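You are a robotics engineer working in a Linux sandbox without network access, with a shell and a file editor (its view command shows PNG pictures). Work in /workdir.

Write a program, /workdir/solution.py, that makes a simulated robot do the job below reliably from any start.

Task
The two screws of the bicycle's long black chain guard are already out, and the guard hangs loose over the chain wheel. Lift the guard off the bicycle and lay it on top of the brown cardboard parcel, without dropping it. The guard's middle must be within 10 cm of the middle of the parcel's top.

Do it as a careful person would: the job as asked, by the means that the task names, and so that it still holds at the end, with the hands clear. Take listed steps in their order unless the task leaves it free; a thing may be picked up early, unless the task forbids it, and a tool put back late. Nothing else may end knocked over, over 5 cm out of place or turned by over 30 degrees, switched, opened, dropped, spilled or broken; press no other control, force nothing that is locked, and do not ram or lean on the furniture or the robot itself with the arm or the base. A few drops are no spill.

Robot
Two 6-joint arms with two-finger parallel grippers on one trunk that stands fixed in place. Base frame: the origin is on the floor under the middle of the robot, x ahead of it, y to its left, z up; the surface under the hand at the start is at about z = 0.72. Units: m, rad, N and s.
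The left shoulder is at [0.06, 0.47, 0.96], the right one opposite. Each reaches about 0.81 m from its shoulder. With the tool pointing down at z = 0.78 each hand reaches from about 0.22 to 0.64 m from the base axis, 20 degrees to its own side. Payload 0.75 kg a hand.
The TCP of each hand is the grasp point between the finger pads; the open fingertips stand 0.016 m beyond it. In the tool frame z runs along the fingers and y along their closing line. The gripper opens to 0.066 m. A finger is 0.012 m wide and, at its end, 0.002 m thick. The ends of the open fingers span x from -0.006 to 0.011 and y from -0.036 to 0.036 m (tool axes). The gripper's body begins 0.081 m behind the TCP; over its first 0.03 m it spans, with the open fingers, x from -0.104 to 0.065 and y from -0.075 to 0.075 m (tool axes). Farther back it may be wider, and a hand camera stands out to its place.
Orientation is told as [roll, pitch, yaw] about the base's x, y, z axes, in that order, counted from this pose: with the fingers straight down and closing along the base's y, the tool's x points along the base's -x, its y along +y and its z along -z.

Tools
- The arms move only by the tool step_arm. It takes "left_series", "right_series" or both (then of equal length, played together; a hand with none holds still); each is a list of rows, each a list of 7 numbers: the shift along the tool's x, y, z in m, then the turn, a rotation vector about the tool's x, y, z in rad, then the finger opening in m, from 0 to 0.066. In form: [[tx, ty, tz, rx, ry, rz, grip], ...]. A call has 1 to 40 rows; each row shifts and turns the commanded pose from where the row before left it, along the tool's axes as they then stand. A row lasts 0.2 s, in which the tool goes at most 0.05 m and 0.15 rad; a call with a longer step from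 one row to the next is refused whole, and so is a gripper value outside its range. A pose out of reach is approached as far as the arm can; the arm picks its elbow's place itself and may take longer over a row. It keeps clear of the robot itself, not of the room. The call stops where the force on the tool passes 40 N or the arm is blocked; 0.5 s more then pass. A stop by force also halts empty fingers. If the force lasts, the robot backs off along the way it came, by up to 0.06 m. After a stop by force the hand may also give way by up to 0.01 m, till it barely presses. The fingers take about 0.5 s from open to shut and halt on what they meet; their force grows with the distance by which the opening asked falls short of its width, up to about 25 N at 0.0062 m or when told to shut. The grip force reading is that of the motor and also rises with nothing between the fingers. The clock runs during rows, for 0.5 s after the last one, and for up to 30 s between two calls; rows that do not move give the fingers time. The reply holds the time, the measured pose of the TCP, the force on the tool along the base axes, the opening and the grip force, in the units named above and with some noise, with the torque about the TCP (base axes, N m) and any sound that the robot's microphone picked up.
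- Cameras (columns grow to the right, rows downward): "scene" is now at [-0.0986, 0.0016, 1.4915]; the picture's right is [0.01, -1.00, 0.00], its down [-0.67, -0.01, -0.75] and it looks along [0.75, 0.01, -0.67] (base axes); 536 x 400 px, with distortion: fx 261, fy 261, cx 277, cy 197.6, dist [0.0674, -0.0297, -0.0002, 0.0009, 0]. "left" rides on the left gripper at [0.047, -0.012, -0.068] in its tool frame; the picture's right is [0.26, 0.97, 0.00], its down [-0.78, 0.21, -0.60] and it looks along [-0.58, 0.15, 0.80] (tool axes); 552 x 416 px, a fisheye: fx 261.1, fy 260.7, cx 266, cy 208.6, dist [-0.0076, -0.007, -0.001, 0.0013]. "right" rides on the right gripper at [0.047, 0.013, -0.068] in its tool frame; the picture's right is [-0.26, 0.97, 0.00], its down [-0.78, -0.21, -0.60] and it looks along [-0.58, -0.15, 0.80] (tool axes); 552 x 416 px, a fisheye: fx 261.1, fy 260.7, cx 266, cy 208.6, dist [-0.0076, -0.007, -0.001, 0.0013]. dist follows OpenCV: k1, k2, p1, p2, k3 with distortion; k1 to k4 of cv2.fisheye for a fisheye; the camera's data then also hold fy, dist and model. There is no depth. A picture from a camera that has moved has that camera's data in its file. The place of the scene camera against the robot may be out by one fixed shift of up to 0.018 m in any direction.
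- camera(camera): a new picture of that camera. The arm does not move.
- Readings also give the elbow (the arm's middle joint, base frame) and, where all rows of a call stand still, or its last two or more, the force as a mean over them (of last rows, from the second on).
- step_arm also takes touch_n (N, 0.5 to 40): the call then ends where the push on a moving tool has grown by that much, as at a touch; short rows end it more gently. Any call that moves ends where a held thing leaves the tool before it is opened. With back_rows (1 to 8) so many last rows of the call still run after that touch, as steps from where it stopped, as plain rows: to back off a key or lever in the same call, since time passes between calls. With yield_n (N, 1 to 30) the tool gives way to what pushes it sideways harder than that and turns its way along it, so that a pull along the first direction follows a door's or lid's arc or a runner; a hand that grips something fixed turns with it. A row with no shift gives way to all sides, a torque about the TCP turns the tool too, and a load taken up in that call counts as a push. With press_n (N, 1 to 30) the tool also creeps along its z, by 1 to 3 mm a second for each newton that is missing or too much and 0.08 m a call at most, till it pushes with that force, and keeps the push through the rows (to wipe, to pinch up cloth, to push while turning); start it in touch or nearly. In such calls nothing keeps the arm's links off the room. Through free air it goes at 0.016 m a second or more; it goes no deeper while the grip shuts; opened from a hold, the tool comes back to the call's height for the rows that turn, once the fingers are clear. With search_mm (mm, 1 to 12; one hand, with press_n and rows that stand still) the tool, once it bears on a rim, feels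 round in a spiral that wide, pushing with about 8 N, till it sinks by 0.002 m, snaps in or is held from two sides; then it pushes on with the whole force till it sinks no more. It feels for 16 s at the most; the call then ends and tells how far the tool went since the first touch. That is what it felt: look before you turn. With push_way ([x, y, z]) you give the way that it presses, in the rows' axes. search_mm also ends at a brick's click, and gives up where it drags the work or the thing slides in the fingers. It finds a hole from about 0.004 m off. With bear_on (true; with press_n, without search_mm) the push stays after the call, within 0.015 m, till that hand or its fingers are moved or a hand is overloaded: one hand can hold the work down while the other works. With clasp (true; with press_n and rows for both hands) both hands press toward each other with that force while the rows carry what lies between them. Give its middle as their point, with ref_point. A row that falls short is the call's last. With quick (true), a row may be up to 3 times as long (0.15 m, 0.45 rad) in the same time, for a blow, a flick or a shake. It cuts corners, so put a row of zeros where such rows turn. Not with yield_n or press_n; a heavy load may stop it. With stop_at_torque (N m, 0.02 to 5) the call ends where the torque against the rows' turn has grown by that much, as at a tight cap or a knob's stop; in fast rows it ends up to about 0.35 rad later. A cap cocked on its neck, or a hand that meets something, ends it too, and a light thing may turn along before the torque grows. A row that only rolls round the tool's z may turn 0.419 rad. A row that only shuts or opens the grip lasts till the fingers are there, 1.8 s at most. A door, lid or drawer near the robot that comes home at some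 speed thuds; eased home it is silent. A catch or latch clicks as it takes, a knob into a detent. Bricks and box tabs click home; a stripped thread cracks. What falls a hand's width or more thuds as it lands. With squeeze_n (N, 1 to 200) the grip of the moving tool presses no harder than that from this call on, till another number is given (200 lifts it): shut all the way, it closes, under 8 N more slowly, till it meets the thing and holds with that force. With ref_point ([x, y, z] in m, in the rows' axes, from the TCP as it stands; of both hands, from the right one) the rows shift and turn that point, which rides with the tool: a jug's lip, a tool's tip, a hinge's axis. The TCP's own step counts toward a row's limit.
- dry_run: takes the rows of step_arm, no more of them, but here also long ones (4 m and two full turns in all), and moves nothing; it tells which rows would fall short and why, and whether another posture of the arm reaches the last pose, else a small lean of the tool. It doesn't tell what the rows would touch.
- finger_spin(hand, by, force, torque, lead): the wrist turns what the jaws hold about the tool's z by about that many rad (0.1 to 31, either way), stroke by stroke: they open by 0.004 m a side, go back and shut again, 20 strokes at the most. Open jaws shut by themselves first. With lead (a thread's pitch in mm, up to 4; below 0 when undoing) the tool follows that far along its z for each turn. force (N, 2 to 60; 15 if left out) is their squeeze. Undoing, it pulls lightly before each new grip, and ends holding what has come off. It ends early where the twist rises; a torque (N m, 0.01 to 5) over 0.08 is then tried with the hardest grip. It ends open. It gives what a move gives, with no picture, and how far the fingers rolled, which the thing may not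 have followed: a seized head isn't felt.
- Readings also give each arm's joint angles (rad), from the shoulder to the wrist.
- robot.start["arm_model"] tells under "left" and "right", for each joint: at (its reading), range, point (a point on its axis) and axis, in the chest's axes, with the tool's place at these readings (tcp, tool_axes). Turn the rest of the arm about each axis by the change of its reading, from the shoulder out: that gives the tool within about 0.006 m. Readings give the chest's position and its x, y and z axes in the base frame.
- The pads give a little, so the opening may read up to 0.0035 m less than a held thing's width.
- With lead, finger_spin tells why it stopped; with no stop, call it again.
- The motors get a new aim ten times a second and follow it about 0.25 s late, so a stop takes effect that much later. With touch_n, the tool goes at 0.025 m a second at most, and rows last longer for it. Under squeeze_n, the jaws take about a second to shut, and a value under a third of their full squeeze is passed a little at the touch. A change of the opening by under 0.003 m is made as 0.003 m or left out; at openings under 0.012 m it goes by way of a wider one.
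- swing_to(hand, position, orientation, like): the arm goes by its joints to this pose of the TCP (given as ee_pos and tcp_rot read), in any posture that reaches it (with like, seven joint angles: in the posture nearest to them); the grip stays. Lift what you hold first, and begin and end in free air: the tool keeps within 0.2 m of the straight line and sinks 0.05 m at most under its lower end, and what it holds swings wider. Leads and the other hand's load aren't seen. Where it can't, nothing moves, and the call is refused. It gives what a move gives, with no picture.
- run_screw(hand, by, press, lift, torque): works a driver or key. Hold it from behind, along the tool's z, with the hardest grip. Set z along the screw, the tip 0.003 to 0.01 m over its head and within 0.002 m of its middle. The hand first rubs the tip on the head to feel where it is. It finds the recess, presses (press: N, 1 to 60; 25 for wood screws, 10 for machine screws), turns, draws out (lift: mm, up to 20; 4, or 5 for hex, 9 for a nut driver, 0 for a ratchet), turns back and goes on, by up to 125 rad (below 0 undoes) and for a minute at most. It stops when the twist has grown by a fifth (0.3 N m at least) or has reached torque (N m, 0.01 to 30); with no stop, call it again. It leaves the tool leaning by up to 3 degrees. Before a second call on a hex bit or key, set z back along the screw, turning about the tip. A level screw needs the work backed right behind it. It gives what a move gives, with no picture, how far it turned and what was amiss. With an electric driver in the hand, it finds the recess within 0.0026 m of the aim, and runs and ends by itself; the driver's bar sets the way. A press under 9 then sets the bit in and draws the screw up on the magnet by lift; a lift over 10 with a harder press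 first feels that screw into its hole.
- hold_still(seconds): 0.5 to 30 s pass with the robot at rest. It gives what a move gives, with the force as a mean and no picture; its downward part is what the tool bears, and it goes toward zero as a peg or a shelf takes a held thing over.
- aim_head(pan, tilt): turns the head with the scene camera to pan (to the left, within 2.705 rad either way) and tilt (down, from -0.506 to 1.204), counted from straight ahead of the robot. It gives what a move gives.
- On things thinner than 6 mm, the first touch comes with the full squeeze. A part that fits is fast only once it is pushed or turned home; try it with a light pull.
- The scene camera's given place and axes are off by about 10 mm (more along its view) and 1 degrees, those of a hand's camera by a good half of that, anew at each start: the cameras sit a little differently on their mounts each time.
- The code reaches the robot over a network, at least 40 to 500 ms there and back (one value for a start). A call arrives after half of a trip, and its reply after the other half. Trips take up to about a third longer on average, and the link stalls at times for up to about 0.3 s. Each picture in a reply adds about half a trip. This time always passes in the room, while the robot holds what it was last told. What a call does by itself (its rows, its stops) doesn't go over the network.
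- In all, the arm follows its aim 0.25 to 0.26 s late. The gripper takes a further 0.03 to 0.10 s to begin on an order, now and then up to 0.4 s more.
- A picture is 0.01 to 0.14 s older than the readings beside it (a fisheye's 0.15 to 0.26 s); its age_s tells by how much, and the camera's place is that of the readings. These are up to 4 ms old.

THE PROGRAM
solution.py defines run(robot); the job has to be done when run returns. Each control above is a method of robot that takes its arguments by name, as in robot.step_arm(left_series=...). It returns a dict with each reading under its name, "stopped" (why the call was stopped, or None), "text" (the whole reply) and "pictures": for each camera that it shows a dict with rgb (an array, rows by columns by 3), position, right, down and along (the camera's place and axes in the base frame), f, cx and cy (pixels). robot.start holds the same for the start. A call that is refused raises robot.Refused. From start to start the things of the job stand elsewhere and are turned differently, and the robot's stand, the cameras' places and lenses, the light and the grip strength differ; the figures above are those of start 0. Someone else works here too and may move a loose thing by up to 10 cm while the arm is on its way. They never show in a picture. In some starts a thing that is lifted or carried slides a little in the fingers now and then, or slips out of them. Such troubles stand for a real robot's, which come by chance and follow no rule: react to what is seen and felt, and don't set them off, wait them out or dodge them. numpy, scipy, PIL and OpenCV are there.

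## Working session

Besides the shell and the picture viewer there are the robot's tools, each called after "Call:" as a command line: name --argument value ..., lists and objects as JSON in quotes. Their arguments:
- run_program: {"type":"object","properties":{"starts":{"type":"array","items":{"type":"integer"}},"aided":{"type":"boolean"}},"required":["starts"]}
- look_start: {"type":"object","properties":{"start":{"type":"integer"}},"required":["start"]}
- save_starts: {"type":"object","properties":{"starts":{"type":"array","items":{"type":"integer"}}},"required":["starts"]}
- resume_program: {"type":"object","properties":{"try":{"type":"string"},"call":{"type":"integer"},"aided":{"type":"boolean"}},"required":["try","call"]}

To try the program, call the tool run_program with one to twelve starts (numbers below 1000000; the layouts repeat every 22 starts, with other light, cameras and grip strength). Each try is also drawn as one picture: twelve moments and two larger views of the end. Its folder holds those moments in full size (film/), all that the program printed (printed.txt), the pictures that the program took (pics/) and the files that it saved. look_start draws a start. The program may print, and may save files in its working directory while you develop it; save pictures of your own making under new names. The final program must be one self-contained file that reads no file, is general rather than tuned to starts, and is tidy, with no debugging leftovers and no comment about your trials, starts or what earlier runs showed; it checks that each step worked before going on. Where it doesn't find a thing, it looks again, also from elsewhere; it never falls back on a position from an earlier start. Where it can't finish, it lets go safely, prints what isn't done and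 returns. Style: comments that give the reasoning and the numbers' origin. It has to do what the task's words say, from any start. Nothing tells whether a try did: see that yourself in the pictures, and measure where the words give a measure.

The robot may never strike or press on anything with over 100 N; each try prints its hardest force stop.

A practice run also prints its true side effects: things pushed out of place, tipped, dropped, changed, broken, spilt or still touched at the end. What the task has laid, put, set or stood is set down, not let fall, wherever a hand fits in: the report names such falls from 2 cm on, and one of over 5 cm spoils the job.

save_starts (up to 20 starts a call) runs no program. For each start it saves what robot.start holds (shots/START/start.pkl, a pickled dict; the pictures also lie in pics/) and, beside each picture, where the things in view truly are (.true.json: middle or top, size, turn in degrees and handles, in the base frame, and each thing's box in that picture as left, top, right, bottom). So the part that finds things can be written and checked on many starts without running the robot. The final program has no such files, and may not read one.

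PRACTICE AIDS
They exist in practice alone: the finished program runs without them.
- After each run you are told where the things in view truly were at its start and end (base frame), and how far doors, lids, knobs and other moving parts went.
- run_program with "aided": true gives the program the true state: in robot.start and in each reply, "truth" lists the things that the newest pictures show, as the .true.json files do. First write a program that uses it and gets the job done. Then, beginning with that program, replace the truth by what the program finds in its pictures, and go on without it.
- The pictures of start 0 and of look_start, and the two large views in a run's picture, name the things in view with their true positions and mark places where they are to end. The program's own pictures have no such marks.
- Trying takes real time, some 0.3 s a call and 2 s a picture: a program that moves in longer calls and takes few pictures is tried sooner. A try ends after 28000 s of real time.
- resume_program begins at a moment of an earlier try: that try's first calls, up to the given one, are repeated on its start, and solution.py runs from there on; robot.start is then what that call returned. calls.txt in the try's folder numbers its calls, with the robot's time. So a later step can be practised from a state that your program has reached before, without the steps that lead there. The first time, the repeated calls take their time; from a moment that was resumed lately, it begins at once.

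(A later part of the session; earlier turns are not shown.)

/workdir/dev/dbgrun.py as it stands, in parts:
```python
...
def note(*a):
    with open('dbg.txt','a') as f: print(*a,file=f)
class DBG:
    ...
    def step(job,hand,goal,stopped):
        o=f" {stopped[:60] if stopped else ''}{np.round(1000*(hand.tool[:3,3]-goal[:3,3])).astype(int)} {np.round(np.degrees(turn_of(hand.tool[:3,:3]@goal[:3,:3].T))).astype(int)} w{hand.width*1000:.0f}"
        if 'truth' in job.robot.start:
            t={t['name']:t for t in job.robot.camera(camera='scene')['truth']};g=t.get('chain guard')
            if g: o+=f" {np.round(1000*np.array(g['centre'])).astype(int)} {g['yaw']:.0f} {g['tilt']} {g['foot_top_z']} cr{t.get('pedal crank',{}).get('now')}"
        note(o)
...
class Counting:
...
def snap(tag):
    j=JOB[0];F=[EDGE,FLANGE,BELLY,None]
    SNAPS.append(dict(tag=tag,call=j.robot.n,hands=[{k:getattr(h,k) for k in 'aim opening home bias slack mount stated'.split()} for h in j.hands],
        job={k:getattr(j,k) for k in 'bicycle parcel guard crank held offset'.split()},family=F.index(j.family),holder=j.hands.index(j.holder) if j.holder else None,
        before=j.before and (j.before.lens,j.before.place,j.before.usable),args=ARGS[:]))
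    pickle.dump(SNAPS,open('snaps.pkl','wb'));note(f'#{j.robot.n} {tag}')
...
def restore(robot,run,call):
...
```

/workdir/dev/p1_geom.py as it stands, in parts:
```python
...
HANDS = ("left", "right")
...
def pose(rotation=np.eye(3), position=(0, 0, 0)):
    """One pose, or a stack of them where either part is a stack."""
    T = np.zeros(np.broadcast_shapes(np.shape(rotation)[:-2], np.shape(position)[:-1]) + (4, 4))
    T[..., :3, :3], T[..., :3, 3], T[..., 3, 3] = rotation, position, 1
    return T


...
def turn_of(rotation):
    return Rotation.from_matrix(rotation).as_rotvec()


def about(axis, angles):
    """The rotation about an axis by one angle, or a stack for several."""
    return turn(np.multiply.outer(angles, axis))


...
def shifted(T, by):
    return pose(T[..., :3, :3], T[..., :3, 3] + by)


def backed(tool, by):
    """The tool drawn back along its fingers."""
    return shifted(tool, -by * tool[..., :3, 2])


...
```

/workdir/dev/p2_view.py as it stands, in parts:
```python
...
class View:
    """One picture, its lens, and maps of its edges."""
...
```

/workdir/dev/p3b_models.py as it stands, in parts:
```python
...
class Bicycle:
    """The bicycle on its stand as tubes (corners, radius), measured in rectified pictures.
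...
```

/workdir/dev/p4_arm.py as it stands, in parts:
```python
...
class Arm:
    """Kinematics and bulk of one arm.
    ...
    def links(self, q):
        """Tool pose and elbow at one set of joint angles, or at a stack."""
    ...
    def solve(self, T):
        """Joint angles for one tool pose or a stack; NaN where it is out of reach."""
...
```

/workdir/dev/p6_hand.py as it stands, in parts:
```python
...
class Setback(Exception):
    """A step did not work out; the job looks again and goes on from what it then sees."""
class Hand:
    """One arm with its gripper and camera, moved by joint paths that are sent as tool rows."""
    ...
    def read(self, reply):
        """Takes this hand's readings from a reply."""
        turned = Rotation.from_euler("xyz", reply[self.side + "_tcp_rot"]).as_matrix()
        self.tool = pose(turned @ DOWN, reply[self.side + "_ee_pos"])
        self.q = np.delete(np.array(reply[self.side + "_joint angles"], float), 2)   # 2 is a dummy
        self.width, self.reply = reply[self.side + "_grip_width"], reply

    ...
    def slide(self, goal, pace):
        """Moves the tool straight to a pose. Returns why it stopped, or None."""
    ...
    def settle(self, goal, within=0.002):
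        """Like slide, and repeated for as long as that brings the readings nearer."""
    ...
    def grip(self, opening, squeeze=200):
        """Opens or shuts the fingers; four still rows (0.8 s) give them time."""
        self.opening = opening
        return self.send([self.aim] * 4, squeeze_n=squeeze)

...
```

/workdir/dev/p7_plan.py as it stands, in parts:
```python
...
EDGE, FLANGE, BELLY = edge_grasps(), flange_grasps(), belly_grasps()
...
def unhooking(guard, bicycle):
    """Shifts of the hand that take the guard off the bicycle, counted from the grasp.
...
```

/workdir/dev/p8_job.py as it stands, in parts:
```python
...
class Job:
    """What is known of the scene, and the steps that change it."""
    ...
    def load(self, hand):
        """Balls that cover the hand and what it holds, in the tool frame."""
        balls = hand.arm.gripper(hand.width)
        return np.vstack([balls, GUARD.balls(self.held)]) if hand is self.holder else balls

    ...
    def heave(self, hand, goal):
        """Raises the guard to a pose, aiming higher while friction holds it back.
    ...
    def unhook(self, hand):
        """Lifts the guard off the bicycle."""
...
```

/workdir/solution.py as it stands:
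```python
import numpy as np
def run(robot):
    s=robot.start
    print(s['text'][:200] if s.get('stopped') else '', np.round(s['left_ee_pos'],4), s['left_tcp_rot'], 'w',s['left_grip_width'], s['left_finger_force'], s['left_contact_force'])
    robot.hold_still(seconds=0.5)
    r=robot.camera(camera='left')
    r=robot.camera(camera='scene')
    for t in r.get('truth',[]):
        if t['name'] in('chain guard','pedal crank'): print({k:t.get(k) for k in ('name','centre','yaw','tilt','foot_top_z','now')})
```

Call:
resume_program --try "117_start1115" --call 27 --aided true

```text
start 1115: the program ran to its end; ended at 49 s after 3 calls; force stops 0; side effects: none; picture: runs/122_start1115/film.png
truly, at the start (base frame, m): chain guard middle [0.555, 0.273, 1.022], turned -92.0 degrees; parcel middle [0.485, 0.047, 0.795], turned -37.0 degrees; rear guard bracket middle [0.549, 0.387, 1.11], turned to 0.0 degrees (shut 0.0, open 0.0); front wheel middle [0.572, -0.471, 1.063], turned to -0.6 degrees (shut 0.0, open 360.0); rear sprocket middle [0.565, 0.647, 1.112], turned to -2.3 degrees (shut 0.0, open 360.0); right pedal middle [0.462, 0.282, 0.942], turned to 0.0 degrees (shut 0.0, open 360.0); rear wheel middle [0.612, 0.647, 1.112], turned to 0.0 degrees (shut 0.0, open 360.0); rear brake stirrup middle [0.609, 0.292, 1.053], slid to -0.0 (shut 0.0, open 0.004); front brake stirrup middle [0.589, -0.298, 1.407], slid to -0.0 (shut 0.0, open 0.004); flat screwdriver middle [0.356, -0.524, 0.731], turned -30.0 degrees; front guard screw middle [0.35, -0.4, 0.727], turned -90.0 degrees; bicycle middle [0.612, 0.374, 1.34], turned -90.0 degrees; bicycle stand middle [0.611, 0.63, 0.887], turned to -0.0 degrees (shut 0.0, open 72.0); rear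 guard screw middle [0.35, -0.35, 0.727], turned -90.0 degrees; pedal crank middle [0.599, 0.147, 1.058], turned to -1.0 degrees (shut 0.0, open 360.0)
truly, at the end (base frame, m): chain guard middle [0.553, 0.267, 1.015], turned -91.0 degrees; parcel middle [0.485, 0.047, 0.795], turned -37.0 degrees; rear brake stirrup middle [0.609, 0.292, 1.053], slid to -0.0 (shut 0.0, open 0.004); pedal crank middle [0.598, 0.147, 1.058], turned to -1.8 degrees (shut 0.0, open 360.0); right pedal middle [0.462, 0.28, 0.94], turned to 0.0 degrees (shut 0.0, open 360.0); front wheel middle [0.571, -0.471, 1.062], turned to -0.6 degrees (shut 0.0, open 360.0); long brake rod middle [0.588, -0.035, 1.269], slid to -0.0 (shut -0.001, open 0.005); bicycle middle [0.611, 0.374, 1.34], turned -90.0 degrees; left pedal middle [0.761, 0.014, 1.176], turned to 0.0 degrees (shut 0.0, open 360.0); spray bottle trigger middle [0.43, -0.783, 0.945], turned to -0.0 degrees (shut 0.0, open 20.0); rear sprocket middle [0.564, 0.647, 1.112], turned to -4.2 degrees (shut 0.0, open 360.0); rear wheel middle [0.611, 0.647, 1.112], turned to 0.0 degrees (shut 0.0, open 360.0); front brake stirrup middle [0.588, -0.298, 1.406], slid to -0.0 (shut 0.0, open 0.004); flat screwdriver middle [0.356, -0.524, 0.731], turned -30.0 degrees; stand catch middle [0.53, 0.681, 1.092], turned to -0.0 degrees (shut 0.0, open 90.0); pliers handle middle [0.687, 0.386, 0.729], turned to -0.0 degrees (shut -13.0, open 22.0)
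truly, parts that move: rear guard bracket turns from 0 (shut) to 0 (open) degrees: 0 at the start, 0 to 0 on the way, 0 at the end; front wheel turns from 0 (shut) to 360 (open) degrees: -0.6 at the start, -0.6 to -0.6 on the way, -0.6 at the end; rear sprocket turns from 0 (shut) to 360 (open) degrees: -2.3 at the start, -4.2 to -2.3 on the way, -4.2 at the end; right pedal turns from 0 (shut) to 360 (open) degrees: 0 at the start, 0 to 0 on the way, 0 at the end; rear wheel turns from 0 (shut) to 360 (open) degrees: 0 at the start, 0 to 0 on the way, 0 at the end; rear brake stirrup slides from 0 (shut) to 4 (open) mm: -0 at the start, -0 to -0 on the way, -0 at the end; front brake stirrup slides from 0 (shut) to 4 (open) mm: -0 at the start, -0 to -0 on the way, -0 at the end; bicycle stand turns from 0 (shut) to 72 (open) degrees: -0 at the start, -0 to -0 on the way, -0 at the end
t: 46.9
left_ee_pos: [0.5246, 0.2402, 1.1163]
left_tcp_rot: [0.882, -0.677, -1.871]
left_contact_force: [1.5, -0.9, 0.1]
left_ft_torque: [-0.07, -0.09, 0.16]
left_grip_width: 0.0006
left_finger_force: [0.5246 0.2402 1.1163] [0.882, -0.677, -1.871] w 0.0006 0.0 [1.5, -0.9, 0.1]
{'name': 'chain guard', 'centre': [0.553, 0.267, 1.015], 'yaw': -91.0, 'tilt': 101, 'foot_top_z': [0.843, 1.187], 'now': None}
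{'name': 'pedal crank', 'centre': [0.598, 0.147, 1.058], 'yaw': None, 'tilt': None, 'foot_top_z': None, 'now': -1.8}
```

```bash
cd /workdir; python3 - <<'E'
import cv2,numpy as np,glob
ims=[]
for r in (120,121,122):
    f=sorted(glob.glob(f'runs/{r}_start1115/pics/*left.png'))[-1]
    im=cv2.imread(f); im=(255*(im/255.)**0.6).astype(np.uint8)
    cv2.putText(im,str(r),(5,20),0,0.7,(0,255,0),2); ims.append(im)
cv2.imwrite('pics/a.jpg',np.hstack(ims))
E
grep -h -A3 "^shut" runs/11[0-8]_*/dbg.txt | grep -v '^--' | paste - - - - | awk '{print}' | sed 's/  */ /g' | cut -c1-150 | grep -v "shut 0.00\|shut 0.01" | head -70
```

```text
shut 0.0419	 [-3 -4 -1] w36	 [-4 -5 0] w36	 [ 2 6 -9] w35
shut 0.0389	 [-3 -4 -5] w34	 [-3 -5 -3] w34	 [2 2 9] w29
shut 0.0412	 [-4 -6 -1] w36	 [-4 -7 0] w36	 [ 1 5 -9] w36
shut 0.0406	 [ -1 -2 -10] w36	 [-1 -3 -9] w35	 [-2 -3 2] w35
shut 0.0416	 [-2 -6 -8] w36	 [-3 -8 -5] w35	 [-3 -4 -1] w36
shut 0.0405	 [-3 -5 -8] [ 0 1 -1] w35	 [-3 -7 -5] [ 0 0 -1] w35	 [1 2 4] [-2 0 1] w31
shut 0.0414	 [-2 -4 -7] [0 1 0] w36	 [-2 -8 -3] [ 0 0 -1] w35	 [-4 -2 4] [0 0 0] w36
shut 0.0433	 [-2 -5 -8] [ 1 1 -1] w36 [ 624 162 1039] -49 116 [0.899, 1.179] cr-1.5	 [-3 -8 -6] [ 0 0 -1] w35 [ 625 162 1042] -49 118 [0.905, 1.178] c
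shut 0.0433	 [-2 -5 -9] [ 0 1 -1] w37	 [-3 -7 -6] [ 1 0 -1] w36	 [-2 -3 -1] [1 0 0] w36
shut 0.0452	 ! t40 n7 e72 p[ 684 192 1081] q[0.29, 0.6, 1.0, 0.83, 0.63, -1.68] f[ 12 2 -14]	 [ 4 3 -23] [1 2 0] w42	 ! t41 n4 e71 p[ 684 191 1082] q[
shut 0.0434	 [2 0 4] [ 0 -1 0] w37	 [3 0 5] [ 0 -1 1] w36	 [2 0 6] [ 0 -1 1] w34
shut 0.0429	 [-3 -5 -7] [ 0 1 -1] w36	 [-4 -8 -4] [ 1 0 -1] w36	 [-3 -5 -2] [ 1 0 -1] w36
shut 0.0405	 [-5 -3 -4] [ 1 0 -1] w36	 [-7 -5 -2] [ 1 0 -1] w34	 ! t42 n4 row 3 F e25 p[ 572 44 1122] q[0.69, 0.53, 0.89, 0.02, 0.74, -0.83] f[ 14 -10
shut 0.0454	 ! t41 n7 e69 p[ 684 188 1086] q[0.3, 0.61, 0.99, 0.85, 0.63, -1.7] f[ 7 2 -14]	 [ 3 0 -19] [1 2 0] w42	 ! t43 n4 e68 p[ 684 188 1087] q[0
shut 0.0425	 [2 0 3] [ 0 -1 0] w37	 [2 0 4] [ 0 -1 1] w35	 [2 0 5] [ 0 -1 0] w33
shut 0.0407	 [-3 -8 -3] [ 0 0 -1] w35	 [-4 -8 -4] [ 0 0 -1] w35	 ! t61 n5 row 5 F e31 p[ 636 125 1106] q[0.69, 0.55, 1.04, -0.96, 0.66, 0.43] f[ 2 -4 
shut 0.0454	 ! t42 n6 e67 p[ 686 195 1089] q[0.3, 0.61, 0.94, 0.69, 0.67, -1.54] f[ 7 3 -11]	 ! t44 n5 row 5 F e75 p[ 686 194 1090] q[0.3, 0.6, 0.95, 
shut 0.0452	 ! t45 n7 e71 p[ 684 194 1083] q[0.31, 0.6, 0.97, 0.67, 0.64, -1.56] f[ 0 3 -19]	 [ 4 3 -22] [1 2 0] w41	 ! t47 n4 e70 p[ 684 194 1084] q[
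shut 0.0456	 ! t40 n6 e67 p[ 636 244 1086] q[0.23, 0.36, 1.36, 0.93, 0.59, -1.85] f[ 11 2 -18]	 [ 3 2 -21] [1 2 0] w41	 ! t42 n4 e66 p[ 636 244 1087] 
shut 0.0436	 [-2 -4 -5] [0 0 0] w37	 [-3 -4 -4] [ 0 0 -1] w37	 [-5 -1 3] [ 0 0 -1] w35
shut 0.0403	 [-6 -8 7] [-1 -1 -1] w36	 [-5 -7 6] [-1 0 -1] w35	 [ 3 7 -7] [1 1 1] w35
```

View /workdir/pics/a.jpg

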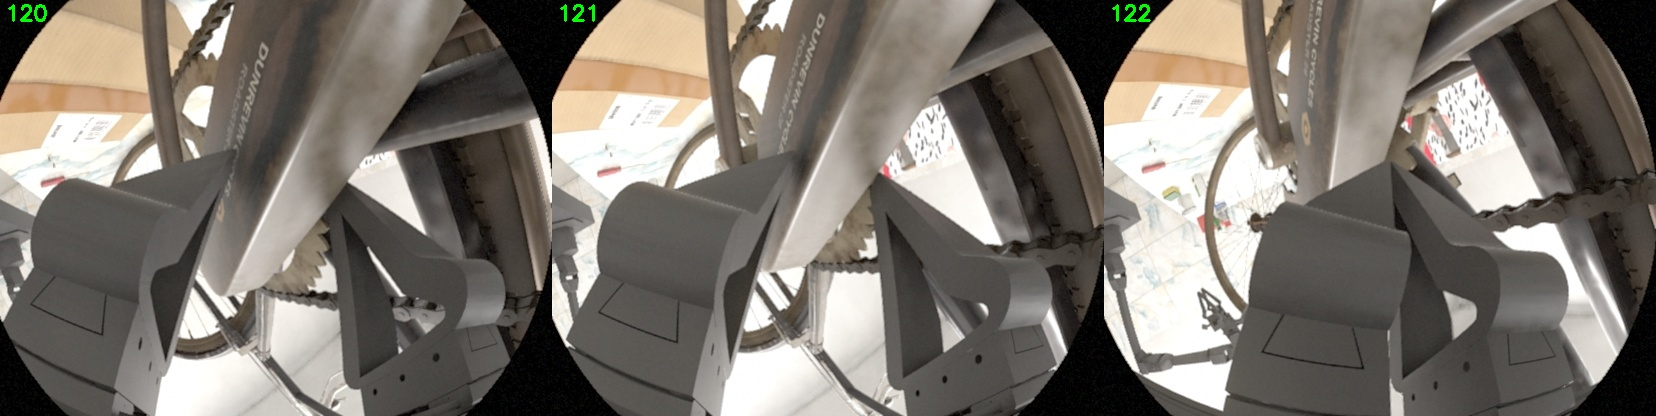

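```bash
cd /workdir; cat dev/mk.sh; cat > dev/exp_unhook.py <<'E'
def setup(robot):
    import os,re
    start=int(re.findall(r'start(\d+)',os.getcwd())[-1])
    if CASE[0]=='117':
        j=Job.__new__(Job);JOB[:]=[j];j.robot=Counting(robot);j.hands=[]
        for side in HANDS:
            h=Hand.__new__(Hand);h.robot,h.side,h.arm=j.robot,side,Arm(side);h.read(robot.start)
            h.bias=np.zeros(6);h.slack=np.zeros(6);h.aim=h.tool;h.opening=0.058;h.home=h.q;j.hands.append(h)
        h=j.hands[0]
        h.slack=np.clip((h.q-h.arm.solve(backed(h.tool,0.022)))/0.002,-1,1)*h.PLAY/2;h.aim=h.arm.links(h.q+h.slack)[0]
        j.bicycle=pose(about(Z,-np.pi/2),[0.612,0.147,0]);j.guard=j.bicycle@Bicycle.HANGING;j.holder=None
        there=j.guard@EDGE.tools
        n=np.argmin([np.linalg.norm(turn_of(t[:3,:3].T@h.tool[:3,:3])) for t in there])
        return j,(h,EDGE,n)
    return restore(robot,CASE[0],CASE[1])
def run(robot):
    j,(hand,family,n)=setup(robot)
    note('case',CASE,'variant',VAR,'n',n)
    hand.grip(0,LIGHT);note('shut',hand.width)
    j.holder,j.family,j.held=hand,family,family.held[n]
    try: j.unhook(hand);note('FREE')
    except Setback as w: note('SETBACK',w)
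    print(open('dbg.txt').read())
E
cat > dev/x.sh <<'E'
# usage: x.sh CASE VAR [extra file]
cd /workdir/dev; cat dbgrun.py exp_unhook.py > /tmp/e.py; echo "CASE=$1;VAR='$2';LIGHT=15" >> /tmp/e.py; [ -f variants.py ] && cat variants.py >> /tmp/e.py; cp /tmp/e.py exp_tmp.py; sh mk.sh exp_tmp.py
E
sh dev/x.sh "('117',24)" base; tail -5 solution.py
```

```text
cd /workdir/dev; cat p1_geom.py p2_view.py p3_models.py p3b_models.py p4_arm.py p5_find.py p6_hand.py p7_plan.py p8_job.py "$@" > ../solution.py
    j.holder,j.family,j.held=hand,family,family.held[n]
    try: j.unhook(hand);note('FREE')
    except Setback as w: note('SETBACK',w)
    print(open('dbg.txt').read())
CASE=('117',24);VAR='base';LIGHT=15
```

Call:
resume_program --try "117_start1115" --call 24 --aided true

```text
start 1115: the program crashed; ended at 40 s after 0 calls; force stops 0; side effects: none; picture: runs/123_start1115/film.png
truly, at the start (base frame, m): chain guard middle [0.555, 0.273, 1.022], turned -92.0 degrees; parcel middle [0.485, 0.047, 0.795], turned -37.0 degrees; rear guard bracket middle [0.549, 0.387, 1.11], turned to 0.0 degrees (shut 0.0, open 0.0); front wheel middle [0.572, -0.471, 1.063], turned to -0.6 degrees (shut 0.0, open 360.0); rear sprocket middle [0.565, 0.647, 1.112], turned to -2.3 degrees (shut 0.0, open 360.0); right pedal middle [0.462, 0.282, 0.942], turned to 0.0 degrees (shut 0.0, open 360.0); rear wheel middle [0.612, 0.647, 1.112], turned to 0.0 degrees (shut 0.0, open 360.0); rear brake stirrup middle [0.609, 0.292, 1.053], slid to -0.0 (shut 0.0, open 0.004); front brake stirrup middle [0.589, -0.298, 1.407], slid to -0.0 (shut 0.0, open 0.004); flat screwdriver middle [0.356, -0.524, 0.731], turned -30.0 degrees; front guard screw middle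 [0.35, -0.4, 0.727], turned -90.0 degrees; bicycle middle [0.612, 0.374, 1.34], turned -90.0 degrees; bicycle stand middle [0.611, 0.63, 0.887], turned to -0.0 degrees (shut 0.0, open 72.0); rear guard screw middle [0.35, -0.35, 0.727], turned -90.0 degrees; pedal crank middle [0.599, 0.147, 1.058], turned to -1.0 degrees (shut 0.0, open 360.0)
truly, at the end (base frame, m): chain guard middle [0.555, 0.273, 1.022], turned -92.0 degrees; parcel middle [0.485, 0.047, 0.795], turned -37.0 degrees; rear brake stirrup middle [0.609, 0.292, 1.053], slid to -0.0 (shut 0.0, open 0.004); pedal crank middle [0.599, 0.147, 1.058], turned to -1.0 degrees (shut 0.0, open 360.0); rear guard bracket middle [0.549, 0.387, 1.11], turned to 0.0 degrees (shut 0.0, open 0.0); right pedal middle [0.462, 0.282, 0.942], turned to 0.0 degrees (shut 0.0, open 360.0); front wheel middle [0.572, -0.471, 1.063], turned to -0.6 degrees (shut 0.0, open 360.0); left pedal middle [0.761, 0.012, 1.174], turned to 0.0 degrees (shut 0.0, open 360.0); long brake rod middle [0.589, -0.035, 1.269], slid to -0.0 (shut -0.001, open 0.005); bicycle middle [0.612, 0.374, 1.34], turned -90.0 degrees; rear sprocket middle [0.565, 0.647, 1.112], turned to -2.3 degrees (shut 0.0, open 360.0); rear wheel middle [0.612, 0.647, 1.112], turned to 0.0 degrees (shut 0.0, open 360.0); pliers handle middle [0.687, 0.386, 0.729], turned to -0.0 degrees (shut -13.0, open 22.0); front brake stirrup middle [0.589, -0.298, 1.407], slid to -0.0 (shut 0.0, open 0.004); stand catch middle [0.53, 0.681, 1.092], turned to -0.0 degrees (shut 0.0, open 90.0); combination pliers middle [0.715, 0.394, 0.728], turned -90.0 degrees
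truly, parts that move: rear guard bracket turns from 0 (shut) to 0 (open) degrees: 0 at the start, 0 to 0 on the way, 0 at the end; front wheel turns from 0 (shut) to 360 (open) degrees: -0.6 at the start, -0.6 to -0.6 on the way, -0.6 at the end; rear sprocket turns from 0 (shut) to 360 (open) degrees: -2.3 at the start, -2.3 to -2.3 on the way, -2.3 at the end; right pedal turns from 0 (shut) to 360 (open) degrees: 0 at the start, 0 to 0 on the way, 0 at the end; rear wheel turns from 0 (shut) to 360 (open) degrees: 0 at the start, 0 to 0 on the way, 0 at the end; rear brake stirrup slides from 0 (shut) to 4 (open) mm: -0 at the start, -0 to -0 on the way, -0 at the end; front brake stirrup slides from 0 (shut) to 4 (open) mm: -0 at the start, -0 to -0 on the way, -0 at the end; bicycle stand turns from 0 (shut) to 72 (open) degrees: -0 at the start, -0 to -0 on the way, -0 at the end
Traceback (most recent call last):
  File "solution.py", line 1877, in run
    hand.grip(0,LIGHT);note('shut',hand.width)
    ~~~~~~~~~^^^^^^^^^
  File "solution.py", line 1844, in g
    elif when(*a,**k): snap(name)
                       ~~~~^^^^^^
  File "solution.py", line 1835, in snap
    SNAPS.append(dict(tag=tag,call=j.robot.n,hands=[{k:getattr(h,k) for k in 'aim opening home bias slack mount stated'.split()} for h in j.hands],
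                                                       ~~~~~~~^^^^^
AttributeError: 'Hand' object has no attribute 'mount'
```

```bash
cd /workdir; python3 - <<'E'
s=open('dev/exp_unhook.py').read()
s="def snap(tag): pass\n"+s.replace("h.home=h.q;j.hands.append(h)","h.home=h.q;j.hands.append(h)\n            v=View(pickle.load(open('/workdir/dev/s1115.pkl','rb'))[side]);v.place=pose(DOWN@np.eye(3),[0,0,0]) if 0 else v.place;h.mount=None")
s=s.replace("\n            v=View(pickle.load(open('/workdir/dev/s1115.pkl','rb'))[side]);v.place=pose(DOWN@np.eye(3),[0,0,0]) if 0 else v.place;h.mount=None","")
open('dev/exp_unhook.py','w').write(s)
E
sh dev/x.sh "('117',24)" base
```

```text
(no output)
```

Call:
resume_program --try "117_start1115" --call 24 --aided true

```text
start 1115: the program ran to its end; ended at 47 s after 4 calls; force stops 0; side effects: none; picture: runs/124_start1115/film.png
truly, at the start (base frame, m): chain guard middle [0.555, 0.273, 1.022], turned -92.0 degrees; parcel middle [0.485, 0.047, 0.795], turned -37.0 degrees; rear guard bracket middle [0.549, 0.387, 1.11], turned to 0.0 degrees (shut 0.0, open 0.0); front wheel middle [0.572, -0.471, 1.063], turned to -0.6 degrees (shut 0.0, open 360.0); rear sprocket middle [0.565, 0.647, 1.112], turned to -2.3 degrees (shut 0.0, open 360.0); right pedal middle [0.462, 0.282, 0.942], turned to 0.0 degrees (shut 0.0, open 360.0); rear wheel middle [0.612, 0.647, 1.112], turned to 0.0 degrees (shut 0.0, open 360.0); rear brake stirrup middle [0.609, 0.292, 1.053], slid to -0.0 (shut 0.0, open 0.004); front brake stirrup middle [0.589, -0.298, 1.407], slid to -0.0 (shut 0.0, open 0.004); flat screwdriver middle [0.356, -0.524, 0.731], turned -30.0 degrees; front guard screw middle [0.35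, -0.4, 0.727], turned -90.0 degrees; bicycle middle [0.612, 0.374, 1.34], turned -90.0 degrees; bicycle stand middle [0.611, 0.63, 0.887], turned to -0.0 degrees (shut 0.0, open 72.0); rear guard screw middle [0.35, -0.35, 0.727], turned -90.0 degrees; pedal crank middle [0.599, 0.147, 1.058], turned to -1.0 degrees (shut 0.0, open 360.0)
truly, at the end (base frame, m): chain guard middle [0.554, 0.27, 1.018], turned -92.0 degrees; parcel middle [0.485, 0.047, 0.795], turned -37.0 degrees; rear brake stirrup middle [0.609, 0.292, 1.053], slid to -0.0 (shut 0.0, open 0.004); pedal crank middle [0.598, 0.147, 1.058], turned to -1.5 degrees (shut 0.0, open 360.0); right pedal middle [0.462, 0.281, 0.94], turned to 0.0 degrees (shut 0.0, open 360.0); front wheel middle [0.571, -0.471, 1.062], turned to -0.6 degrees (shut 0.0, open 360.0); long brake rod middle [0.588, -0.035, 1.269], slid to -0.0 (shut -0.001, open 0.005); bicycle middle [0.611, 0.374, 1.34], turned -90.0 degrees; left pedal middle [0.76, 0.013, 1.176], turned to 0.0 degrees (shut 0.0, open 360.0); rear sprocket middle [0.564, 0.647, 1.112], turned to -3.7 degrees (shut 0.0, open 360.0); rear wheel middle [0.611, 0.647, 1.112], turned to 0.0 degrees (shut 0.0, open 360.0); front brake stirrup middle [0.587, -0.298, 1.406], slid to -0.0 (shut 0.0, open 0.004); flat screwdriver middle [0.356, -0.524, 0.731], turned -30.0 degrees; stand catch middle [0.53, 0.681, 1.092], turned to -0.0 degrees (shut 0.0, open 90.0); pliers handle middle [0.687, 0.386, 0.729], turned to -0.0 degrees (shut -13.0, open 22.0); bicycle stand middle [0.611, 0.63, 0.887], turned to -0.0 degrees (shut 0.0, open 72.0)
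truly, parts that move: rear guard bracket turns from 0 (shut) to 0 (open) degrees: 0 at the start, 0 to 0 on the way, 0 at the end; front wheel turns from 0 (shut) to 360 (open) degrees: -0.6 at the start, -0.6 to -0.6 on the way, -0.6 at the end; rear sprocket turns from 0 (shut) to 360 (open) degrees: -2.3 at the start, -3.7 to -2.3 on the way, -3.7 at the end; right pedal turns from 0 (shut) to 360 (open) degrees: 0 at the start, 0 to 0 on the way, 0 at the end; rear wheel turns from 0 (shut) to 360 (open) degrees: 0 at the start, 0 to 0 on the way, 0 at the end; rear brake stirrup slides from 0 (shut) to 4 (open) mm: -0 at the start, -0 to -0 on the way, -0 at the end; front brake stirrup slides from 0 (shut) to 4 (open) mm: -0 at the start, -0 to -0 on the way, -0 at the end; bicycle stand turns from 0 (shut) to 72 (open) degrees: -0 at the start, -0 to -0 on the way, -0 at the end
case ('117', 24) variant base n 20
shut 0.0401
  ! t45 n8 row 5 : the held thing left the tool;  e14 p[ 518  243 1105] q[0.3, -0.01, 1.77, 0.86, 0.56, -1.8] f[0 1 0]
 stopped in row 5 (left hand): the held thing left the tool; [-7  2 -2] [ 0 -1  0] w0 [ 554  270 1018] -92 103 [0.853, 1.183] cr-1.5
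SETBACK the guard has left the hand
```

```bash
cd /workdir; cat > dev/variants.py <<'E'
def unhook(self, hand):
    grasped, steps = hand.tool, unhooking(self.guard, self.bicycle)
    DBG.step(self, hand, grasped, None)
    way = shifted(grasped, steps)
    kind,*a=VAR.split(',');a=[float(x) for x in a]
    if kind=='fine':      # the base way in small steps
        for s in (0.25,0.5,0.75,1):
            g=shifted(grasped,s*steps[0]+s*a[0]/1000*-self.bicycle[:3,1]+s*a[2]/1000*self.bicycle[:3,0]); g=pose(about(self.guard[:3,0],-np.radians(a[1])*s)@g[:3,:3],g[:3,3])
            hand.slide(g,Hand.SLOW);DBG.step(self,hand,g,hand.reply['stopped']);note('    f',hand.reply[hand.side+'_contact_force'])
        way=pose(g[:3,:3],way[:,:3,3])
        hand.grip(0)
    for more in np.outer([0, 0.008], self.bicycle[:3, 0] + Z):
        for goal in way:
            stopped = self.heave(hand, shifted(goal, more))
        if not stopped and hand.width < 0.034:
            return
    raise Setback("the guard did not come free")
if VAR!='base': Job.unhook=unhook
E
sh dev/x.sh "('117',24)" fine,0,0,0
```

```text
(no output)
```

Call:
resume_program --try "117_start1115" --call 24 --aided true

```text
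start 1115: the program ran to its end; ended at 57 s after 13 calls; force stops 2, the hardest at 40 N; side effects: none; picture: runs/125_start1115/film.png
truly, at the start (base frame, m): chain guard middle [0.555, 0.273, 1.022], turned -92.0 degrees; parcel middle [0.485, 0.047, 0.795], turned -37.0 degrees; rear guard bracket middle [0.549, 0.387, 1.11], turned to 0.0 degrees (shut 0.0, open 0.0); front wheel middle [0.572, -0.471, 1.063], turned to -0.6 degrees (shut 0.0, open 360.0); rear sprocket middle [0.565, 0.647, 1.112], turned to -2.3 degrees (shut 0.0, open 360.0); right pedal middle [0.462, 0.282, 0.942], turned to 0.0 degrees (shut 0.0, open 360.0); rear wheel middle [0.612, 0.647, 1.112], turned to 0.0 degrees (shut 0.0, open 360.0); rear brake stirrup middle [0.609, 0.292, 1.053], slid to -0.0 (shut 0.0, open 0.004); front brake stirrup middle [0.589, -0.298, 1.407], slid to -0.0 (shut 0.0, open 0.004); flat screwdriver middle [0.356, -0.524, 0.731], turned -30.0 degrees; front guard screw middle [0.35, -0.4, 0.727], turned -90.0 degrees; bicycle middle [0.612, 0.374, 1.34], turned -90.0 degrees; bicycle stand middle [0.611, 0.63, 0.887], turned to -0.0 degrees (shut 0.0, open 72.0); rear guard screw middle [0.35, -0.35, 0.727], turned -90.0 degrees; pedal crank middle [0.599, 0.147, 1.058], turned to -1.0 degrees (shut 0.0, open 360.0)
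truly, at the end (base frame, m): chain guard middle [0.553, 0.266, 1.015], turned -91.0 degrees; parcel middle [0.485, 0.047, 0.795], turned -37.0 degrees; rear brake stirrup middle [0.61, 0.292, 1.053], slid to -0.0 (shut 0.0, open 0.004); pedal crank middle [0.599, 0.147, 1.058], turned to -1.7 degrees (shut 0.0, open 360.0); right pedal middle [0.462, 0.28, 0.94], turned to 0.0 degrees (shut 0.0, open 360.0); front wheel middle [0.572, -0.471, 1.063], turned to -0.6 degrees (shut 0.0, open 360.0); long brake rod middle [0.589, -0.035, 1.269], slid to -0.0 (shut -0.001, open 0.005); left pedal middle [0.762, 0.014, 1.176], turned to 0.0 degrees (shut 0.0, open 360.0); bicycle middle [0.613, 0.374, 1.339], turned -90.0 degrees; rear sprocket middle [0.565, 0.647, 1.112], turned to -4.1 degrees (shut 0.0, open 360.0); rear wheel middle [0.612, 0.647, 1.112], turned to -0.0 degrees (shut 0.0, open 360.0); front brake stirrup middle [0.589, -0.297, 1.406], slid to -0.0 (shut 0.0, open 0.004); flat screwdriver middle [0.356, -0.524, 0.731], turned -30.0 degrees; stand catch middle [0.53, 0.681, 1.092], turned to -0.0 degrees (shut 0.0, open 90.0); pliers handle middle [0.687, 0.386, 0.729], turned to -0.0 degrees (shut -13.0, open 22.0)
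truly, parts that move: rear guard bracket turns from 0 (shut) to 0 (open) degrees: 0 at the start, 0 to 0 on the way, 0 at the end; front wheel turns from 0 (shut) to 360 (open) degrees: -0.6 at the start, -0.6 to -0.6 on the way, -0.6 at the end; rear sprocket turns from 0 (shut) to 360 (open) degrees: -2.3 at the start, -4.1 to -2.3 on the way, -4.1 at the end; right pedal turns from 0 (shut) to 360 (open) degrees: 0 at the start, 0 to 0 on the way, 0 at the end; rear wheel turns from 0 (shut) to 360 (open) degrees: 0 at the start, 0 to 0 on the way, -0 at the end; rear brake stirrup slides from 0 (shut) to 4 (open) mm: -0 at the start, -0 to -0 on the way, -0 at the end; front brake stirrup slides from 0 (shut) to 4 (open) mm: -0 at the start, -0 to -0 on the way, -0 at the end; bicycle stand turns from 0 (shut) to 72 (open) degrees: -0 at the start, -0 to -0 on the way, -0 at the end
case ('117', 24) variant fine,0,0,0 n 20
shut 0.0401
 [0 0 0] [0 0 0] w40 [ 555  273 1021] -92 107 [0.865, 1.178] cr-1.3
  ! t45 n3 row 3 : the held thing left the tool;  e13 p[ 516  240 1094] q[0.31, 0.0, 1.78, 0.88, 0.56, -1.83] f[-3  4  4]
 stopped in row 3 (left hand): the held thing left the tool; [-14  -4  10] [ 0  0 -1] w6 [ 553  267 1018] -91 100 [0.848, 1.188] cr-1.6
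    f [-3.2, 4.3, 3.5]
  ! t47 n4 row 4  F e19 p[ 516  240 1094] q[0.3, 0.01, 1.77, 0.86, 0.58, -1.8] f[-5  6  4]
  ! t49 n7 row 6  F e22 p[ 514  237 1096] q[0.31, 0.0, 1.77, 0.86, 0.58, -1.79] f[-4  1  1]
 [2 1 3] [0 0 0] w0 [ 553  266 1015] -91 100 [0.84, 1.19] cr-1.7
    f [-14.5, 3.7, 1.3]
 [ 2  3 -5] [0 0 0] w0 [ 553  266 1015] -91 100 [0.84, 1.19] cr-1.7
    f [5.2, -1.0, -6.7]
 [-2 -1 -2] [0 0 0] w0 [ 553  266 1015] -91 100 [0.84, 1.19] cr-1.7
    f [1.9, -0.6, -7.5]
SETBACK the guard has left the hand
```

```bash
cd /workdir; sh dev/x.sh "('117',24)" fine,0,12,0
```

```text
(no output)
```

Call:
resume_program --try "117_start1115" --call 24 --aided true

```text
start 1115: the program ran to its end; ended at 54 s after 11 calls; force stops 0; side effects: none; picture: runs/126_start1115/film.png
truly, at the start (base frame, m): chain guard middle [0.555, 0.273, 1.022], turned -92.0 degrees; parcel middle [0.485, 0.047, 0.795], turned -37.0 degrees; rear guard bracket middle [0.549, 0.387, 1.11], turned to 0.0 degrees (shut 0.0, open 0.0); front wheel middle [0.572, -0.471, 1.063], turned to -0.6 degrees (shut 0.0, open 360.0); rear sprocket middle [0.565, 0.647, 1.112], turned to -2.3 degrees (shut 0.0, open 360.0); right pedal middle [0.462, 0.282, 0.942], turned to 0.0 degrees (shut 0.0, open 360.0); rear wheel middle [0.612, 0.647, 1.112], turned to 0.0 degrees (shut 0.0, open 360.0); rear brake stirrup middle [0.609, 0.292, 1.053], slid to -0.0 (shut 0.0, open 0.004); front brake stirrup middle [0.589, -0.298, 1.407], slid to -0.0 (shut 0.0, open 0.004); flat screwdriver middle [0.356, -0.524, 0.731], turned -30.0 degrees; front guard screw middle [0.35, -0.4, 0.727], turned -90.0 degrees; bicycle middle [0.612, 0.374, 1.34], turned -90.0 degrees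; bicycle stand middle [0.611, 0.63, 0.887], turned to -0.0 degrees (shut 0.0, open 72.0); rear guard screw middle [0.35, -0.35, 0.727], turned -90.0 degrees; pedal crank middle [0.599, 0.147, 1.058], turned to -1.0 degrees (shut 0.0, open 360.0)
truly, at the end (base frame, m): chain guard middle [0.553, 0.267, 1.015], turned -91.0 degrees; parcel middle [0.485, 0.047, 0.795], turned -37.0 degrees; rear brake stirrup middle [0.609, 0.292, 1.053], slid to -0.0 (shut 0.0, open 0.004); pedal crank middle [0.598, 0.147, 1.058], turned to -2.8 degrees (shut 0.0, open 360.0); rear guard bracket middle [0.549, 0.387, 1.11], turned to -0.0 degrees (shut 0.0, open 0.0); right pedal middle [0.462, 0.278, 0.938], turned to 0.0 degrees (shut 0.0, open 360.0); front wheel middle [0.571, -0.471, 1.062], turned to -0.6 degrees (shut 0.0, open 360.0); long brake rod middle [0.588, -0.035, 1.269], slid to -0.0 (shut -0.001, open 0.005); left pedal middle [0.761, 0.016, 1.178], turned to 0.0 degrees (shut 0.0, open 360.0); bicycle middle [0.611, 0.374, 1.34], turned -90.0 degrees; rear sprocket middle [0.564, 0.647, 1.112], turned to -6.6 degrees (shut 0.0, open 360.0); rear wheel middle [0.611, 0.647, 1.112], turned to 0.0 degrees (shut 0.0, open 360.0); front brake stirrup middle [0.588, -0.298, 1.406], slid to -0.0 (shut 0.0, open 0.004); flat screwdriver middle [0.356, -0.524, 0.731], turned -30.0 degrees; pliers handle middle [0.687, 0.386, 0.729], turned to -0.0 degrees (shut -13.0, open 22.0)
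truly, parts that move: rear guard bracket turns from 0 (shut) to 0 (open) degrees: 0 at the start, 0 to 0 on the way, -0 at the end; front wheel turns from 0 (shut) to 360 (open) degrees: -0.6 at the start, -0.6 to -0.6 on the way, -0.6 at the end; rear sprocket turns from 0 (shut) to 360 (open) degrees: -2.3 at the start, -6.6 to -2.3 on the way, -6.6 at the end; right pedal turns from 0 (shut) to 360 (open) degrees: 0 at the start, 0 to 0 on the way, 0 at the end; rear wheel turns from 0 (shut) to 360 (open) degrees: 0 at the start, 0 to 0 on the way, 0 at the end; rear brake stirrup slides from 0 (shut) to 4 (open) mm: -0 at the start, -0 to -0 on the way, -0 at the end; front brake stirrup slides from 0 (shut) to 4 (open) mm: -0 at the start, -0 to -0 on the way, -0 at the end; bicycle stand turns from 0 (shut) to 72 (open) degrees: -0 at the start, -0 to -0 on the way, -0 at the end
case ('117', 24) variant fine,0,12,0 n 20
shut 0.0401
 [0 0 0] [0 0 0] w40 [ 555  273 1021] -92 107 [0.865, 1.178] cr-1.3
 [-1  5 -3] [0 0 1] w36 [ 555  273 1021] -92 107 [0.865, 1.178] cr-2.4
    f [4.0, -0.4, -7.8]
  ! t48 n4 row 4 : the held thing left the tool;  e16 p[ 519  238 1095] q[0.28, 0.05, 1.67, 0.8, 0.72, -1.71] f[-8  4  4]
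 stopped in row 4 (left hand): the held thing left the tool; [-10  -5   4] [ 0  0 -1] w9 [ 554  267 1017] -91 101 [0.846, 1.188] cr-2.7
    f [-7.7, 3.9, 4.1]
 [ 0 -2 -1] [0 0 0] w0 [ 553  267 1015] -91 101 [0.842, 1.188] cr-2.7
    f [-14.7, 3.1, -3.0]
 [ 2  1 -2] [0 0 0] w0 [ 553  267 1015] -91 101 [0.842, 1.188] cr-2.8
    f [-15.0, 2.0, -6.6]
SETBACK the guard has left the hand
```

```bash
cd /workdir; python3 - <<'E'
s=open('dev/exp_unhook.py').read()
s=s.replace("*h.PLAY/2;h.aim","*h.PLAY/2;note('slack',h.slack);h.slack[1]=-h.PLAY[1]/2;h.aim")
open('dev/exp_unhook.py','w').write(s)
E
sh dev/x.sh "('117',24)" fine,0,0,0
```

```text
(no output)
```

Call:
resume_program --try "117_start1115" --call 24 --aided true

```text
start 1115: the program ran to its end; ended at 53 s after 11 calls; force stops 0; side effects: none; picture: runs/127_start1115/film.png
truly, at the start (base frame, m): chain guard middle [0.555, 0.273, 1.022], turned -92.0 degrees; parcel middle [0.485, 0.047, 0.795], turned -37.0 degrees; rear guard bracket middle [0.549, 0.387, 1.11], turned to 0.0 degrees (shut 0.0, open 0.0); front wheel middle [0.572, -0.471, 1.063], turned to -0.6 degrees (shut 0.0, open 360.0); rear sprocket middle [0.565, 0.647, 1.112], turned to -2.3 degrees (shut 0.0, open 360.0); right pedal middle [0.462, 0.282, 0.942], turned to 0.0 degrees (shut 0.0, open 360.0); rear wheel middle [0.612, 0.647, 1.112], turned to 0.0 degrees (shut 0.0, open 360.0); rear brake stirrup middle [0.609, 0.292, 1.053], slid to -0.0 (shut 0.0, open 0.004); front brake stirrup middle [0.589, -0.298, 1.407], slid to -0.0 (shut 0.0, open 0.004); flat screwdriver middle [0.356, -0.524, 0.731], turned -30.0 degrees; front guard screw middle [0.35, -0.4, 0.727], turned -90.0 degrees;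 bicycle middle [0.612, 0.374, 1.34], turned -90.0 degrees; bicycle stand middle [0.611, 0.63, 0.887], turned to -0.0 degrees (shut 0.0, open 72.0); rear guard screw middle [0.35, -0.35, 0.727], turned -90.0 degrees; pedal crank middle [0.599, 0.147, 1.058], turned to -1.0 degrees (shut 0.0, open 360.0)
truly, at the end (base frame, m): chain guard middle [0.553, 0.266, 1.013], turned -91.0 degrees; parcel middle [0.485, 0.047, 0.795], turned -37.0 degrees; rear brake stirrup middle [0.609, 0.292, 1.053], slid to -0.0 (shut 0.0, open 0.004); pedal crank middle [0.598, 0.147, 1.058], turned to -3.5 degrees (shut 0.0, open 360.0); right pedal middle [0.462, 0.277, 0.936], turned to 0.0 degrees (shut 0.0, open 360.0); front wheel middle [0.571, -0.471, 1.062], turned to -0.6 degrees (shut 0.0, open 360.0); long brake rod middle [0.588, -0.035, 1.269], slid to -0.0 (shut -0.001, open 0.005); left pedal middle [0.761, 0.018, 1.18], turned to 0.0 degrees (shut 0.0, open 360.0); bicycle middle [0.611, 0.374, 1.34], turned -90.0 degrees; rear sprocket middle [0.565, 0.647, 1.112], turned to -8.5 degrees (shut 0.0, open 360.0); rear wheel middle [0.611, 0.647, 1.112], turned to 0.0 degrees (shut 0.0, open 360.0); front brake stirrup middle [0.588, -0.298, 1.406], slid to -0.0 (shut 0.0, open 0.004); flat screwdriver middle [0.356, -0.524, 0.731], turned -30.0 degrees; stand catch middle [0.53, 0.681, 1.092], turned to -0.0 degrees (shut 0.0, open 90.0); pliers handle middle [0.687, 0.386, 0.729], turned to -0.0 degrees (shut -13.0, open 22.0)
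truly, parts that move: rear guard bracket turns from 0 (shut) to 0 (open) degrees: 0 at the start, 0 to 0 on the way, 0 at the end; front wheel turns from 0 (shut) to 360 (open) degrees: -0.6 at the start, -0.6 to -0.6 on the way, -0.6 at the end; rear sprocket turns from 0 (shut) to 360 (open) degrees: -2.3 at the start, -8.5 to -2.3 on the way, -8.5 at the end; right pedal turns from 0 (shut) to 360 (open) degrees: 0 at the start, 0 to 0 on the way, 0 at the end; rear wheel turns from 0 (shut) to 360 (open) degrees: 0 at the start, 0 to 0 on the way, 0 at the end; rear brake stirrup slides from 0 (shut) to 4 (open) mm: -0 at the start, -0 to -0 on the way, -0 at the end; front brake stirrup slides from 0 (shut) to 4 (open) mm: -0 at the start, -0 to -0 on the way, -0 at the end; bicycle stand turns from 0 (shut) to 72 (open) degrees: -0 at the start, -0 to -0 on the way, -0 at the end
slack [ 0.002   0.018  -0.0055  0.0015 -0.003  -0.0015]
case ('117', 24) variant fine,0,0,0 n 20
shut 0.0401
 [0 0 0] [0 0 0] w40 [ 555  273 1021] -92 107 [0.865, 1.178] cr-1.3
 [ 0  2 -7] [0 1 1] w39 [ 554  273 1021] -92 107 [0.865, 1.178] cr-2.3
    f [14.6, -4.9, -3.9]
 [-1  4 -6] [1 1 0] w35 [ 555  274 1022] -92 107 [0.866, 1.178] cr-3.5
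    f [8.4, 0.3, -7.0]
  ! t50 n5 row 5 : the held thing left the tool;  e25 p[ 516  233 1099] q[0.32, 0.01, 1.74, 0.82, 0.59, -1.75] f[-2  3  4]
 stopped in row 5 (left hand): the held thing left the tool; [-10 -10   0] [ 0  1 -2] w4 [ 553  265 1019] -91 99 [0.846, 1.191] cr-3.5
    f [-2.3, 2.8, 3.7]
 [1 0 3] [ 0 -1  0] w0 [ 552  266 1013] -91 101 [0.838, 1.189] cr-3.5
    f [-3.4, -0.6, -7.2]
SETBACK the guard has left the hand
```

```bash
cd /workdir; sh dev/x.sh "('117',24)" fine,-9,0,0
```

```text
(no output)
```

Call:
resume_program --try "117_start1115" --call 24 --aided true

```text
start 1115: the program ran to its end; ended at 57 s after 14 calls; force stops 1, the hardest at 40 N; side effects: none; picture: runs/128_start1115/film.png
truly, at the start (base frame, m): chain guard middle [0.555, 0.273, 1.022], turned -92.0 degrees; parcel middle [0.485, 0.047, 0.795], turned -37.0 degrees; rear guard bracket middle [0.549, 0.387, 1.11], turned to 0.0 degrees (shut 0.0, open 0.0); front wheel middle [0.572, -0.471, 1.063], turned to -0.6 degrees (shut 0.0, open 360.0); rear sprocket middle [0.565, 0.647, 1.112], turned to -2.3 degrees (shut 0.0, open 360.0); right pedal middle [0.462, 0.282, 0.942], turned to 0.0 degrees (shut 0.0, open 360.0); rear wheel middle [0.612, 0.647, 1.112], turned to 0.0 degrees (shut 0.0, open 360.0); rear brake stirrup middle [0.609, 0.292, 1.053], slid to -0.0 (shut 0.0, open 0.004); front brake stirrup middle [0.589, -0.298, 1.407], slid to -0.0 (shut 0.0, open 0.004); flat screwdriver middle [0.356, -0.524, 0.731], turned -30.0 degrees; front guard screw middle [0.35, -0.4, 0.727], turned -90.0 degrees; bicycle middle [0.612, 0.374, 1.34], turned -90.0 degrees; bicycle stand middle [0.611, 0.63, 0.887], turned to -0.0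 degrees (shut 0.0, open 72.0); rear guard screw middle [0.35, -0.35, 0.727], turned -90.0 degrees; pedal crank middle [0.599, 0.147, 1.058], turned to -1.0 degrees (shut 0.0, open 360.0)
truly, at the end (base frame, m): chain guard middle [0.555, 0.271, 1.018], turned -92.0 degrees; parcel middle [0.485, 0.047, 0.795], turned -37.0 degrees; rear brake stirrup middle [0.61, 0.292, 1.053], slid to -0.0 (shut 0.0, open 0.004); pedal crank middle [0.599, 0.147, 1.058], turned to -2.8 degrees (shut 0.0, open 360.0); right pedal middle [0.462, 0.278, 0.938], turned to 0.0 degrees (shut 0.0, open 360.0); front wheel middle [0.572, -0.471, 1.063], turned to -0.6 degrees (shut 0.0, open 360.0); long brake rod middle [0.59, -0.035, 1.269], slid to -0.0 (shut -0.001, open 0.005); bicycle middle [0.613, 0.374, 1.34], turned -90.0 degrees; left pedal middle [0.762, 0.016, 1.178], turned to 0.0 degrees (shut 0.0, open 360.0); rear sprocket middle [0.565, 0.647, 1.112], turned to -6.8 degrees (shut 0.0, open 360.0); rear wheel middle [0.612, 0.647, 1.112], turned to -0.0 degrees (shut 0.0, open 360.0); spray bottle trigger middle [0.43, -0.783, 0.945], turned to -0.0 degrees (shut 0.0, open 20.0); front brake stirrup middle [0.589, -0.298, 1.407], slid to -0.0 (shut 0.0, open 0.004); stand catch middle [0.53, 0.681, 1.092], turned to -0.0 degrees (shut 0.0, open 90.0); flat screwdriver middle [0.356, -0.524, 0.731], turned -30.0 degrees; pliers handle middle [0.687, 0.386, 0.729], turned to -0.0 degrees (shut -13.0, open 22.0)
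truly, parts that move: rear guard bracket turns from 0 (shut) to 0 (open) degrees: 0 at the start, 0 to 0 on the way, 0 at the end; front wheel turns from 0 (shut) to 360 (open) degrees: -0.6 at the start, -0.6 to -0.6 on the way, -0.6 at the end; rear sprocket turns from 0 (shut) to 360 (open) degrees: -2.3 at the start, -6.8 to -2.3 on the way, -6.8 at the end; right pedal turns from 0 (shut) to 360 (open) degrees: 0 at the start, 0 to 0 on the way, 0 at the end; rear wheel turns from 0 (shut) to 360 (open) degrees: 0 at the start, 0 to 0 on the way, -0 at the end; rear brake stirrup slides from 0 (shut) to 4 (open) mm: -0 at the start, -0 to -0 on the way, -0 at the end; front brake stirrup slides from 0 (shut) to 4 (open) mm: -0 at the start, -0 to -0 on the way, -0 at the end; bicycle stand turns from 0 (shut) to 72 (open) degrees: -0 at the start, -0 to -0 on the way, -0 at the end
slack [ 0.002   0.018  -0.0055  0.0015 -0.003  -0.0015]
case ('117', 24) variant fine,-9,0,0 n 20
shut 0.0401
 [0 0 0] [0 0 0] w40 [ 555  273 1021] -92 107 [0.865, 1.178] cr-1.3
 [-2  1 -8] [0 1 0] w40 [ 554  273 1021] -92 107 [0.865, 1.178] cr-2.1
    f [8.7, -3.5, -5.2]
 [ -2   3 -12] [1 1 0] w38 [ 555  273 1022] -92 107 [0.866, 1.178] cr-2.6
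    f [-1.5, 3.7, -13.9]
  ! t49 n5 row 5 : the held thing left the tool;  e23 p[ 524  235 1104] q[0.31, 0.03, 1.71, 0.83, 0.6, -1.76] f[-6  3  3]
 stopped in row 5 (left hand): the held thing left the tool; [-9 -8  5] [ 0  0 -2] w20 [ 553  267 1033] -90 100 [0.877, 1.188] cr-2.6
    f [-6.1, 2.9, 2.7]
  ! t51 n4 row 4  F e16 p[ 524  234 1104] q[0.31, 0.03, 1.7, 0.8, 0.61, -1.72] f[-8  5  0]
 [-9 -8 -2] [ 0  1 -1] w17 [ 554  267 1033] -90 100 [0.878, 1.188] cr-2.6
    f [-31.1, 11.4, 2.9]
 [6 6 8] [-1 -2  1] w0 [ 552  271 1017] -92 105 [0.853, 1.181] cr-2.8
SETBACK the guard has left the hand
```

```bash
cd /workdir; python3 - <<'E'
s=open('dev/variants.py').read()
s=s.replace("    for more in np.outer","""    if kind=='sq':      # roll first: a = angle, lever, full grip first
        if a[2]: hand.grip(0)
        for angle in np.radians([a[0]/2,a[0]]):
            g = pose(about(self.guard[:3, 0], -angle) @ grasped[:3, :3], grasped[:3, 3] - a[1]/1000 * angle * self.bicycle[:3, 1])
            hand.slide(g,Hand.SLOW);DBG.step(self,hand,g,hand.reply['stopped']);note('    f',hand.reply[hand.side+'_contact_force'])
        way=shifted(g,steps)
        hand.settle(way[0],0.008);DBG.step(self,hand,way[0],hand.reply['stopped'])
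        hand.grip(0)
    for more in np.outer""")
open('dev/variants.py','w').write(s)
E
sh dev/x.sh "('117',24)" sq,14,10,0
```

```text
(no output)
```

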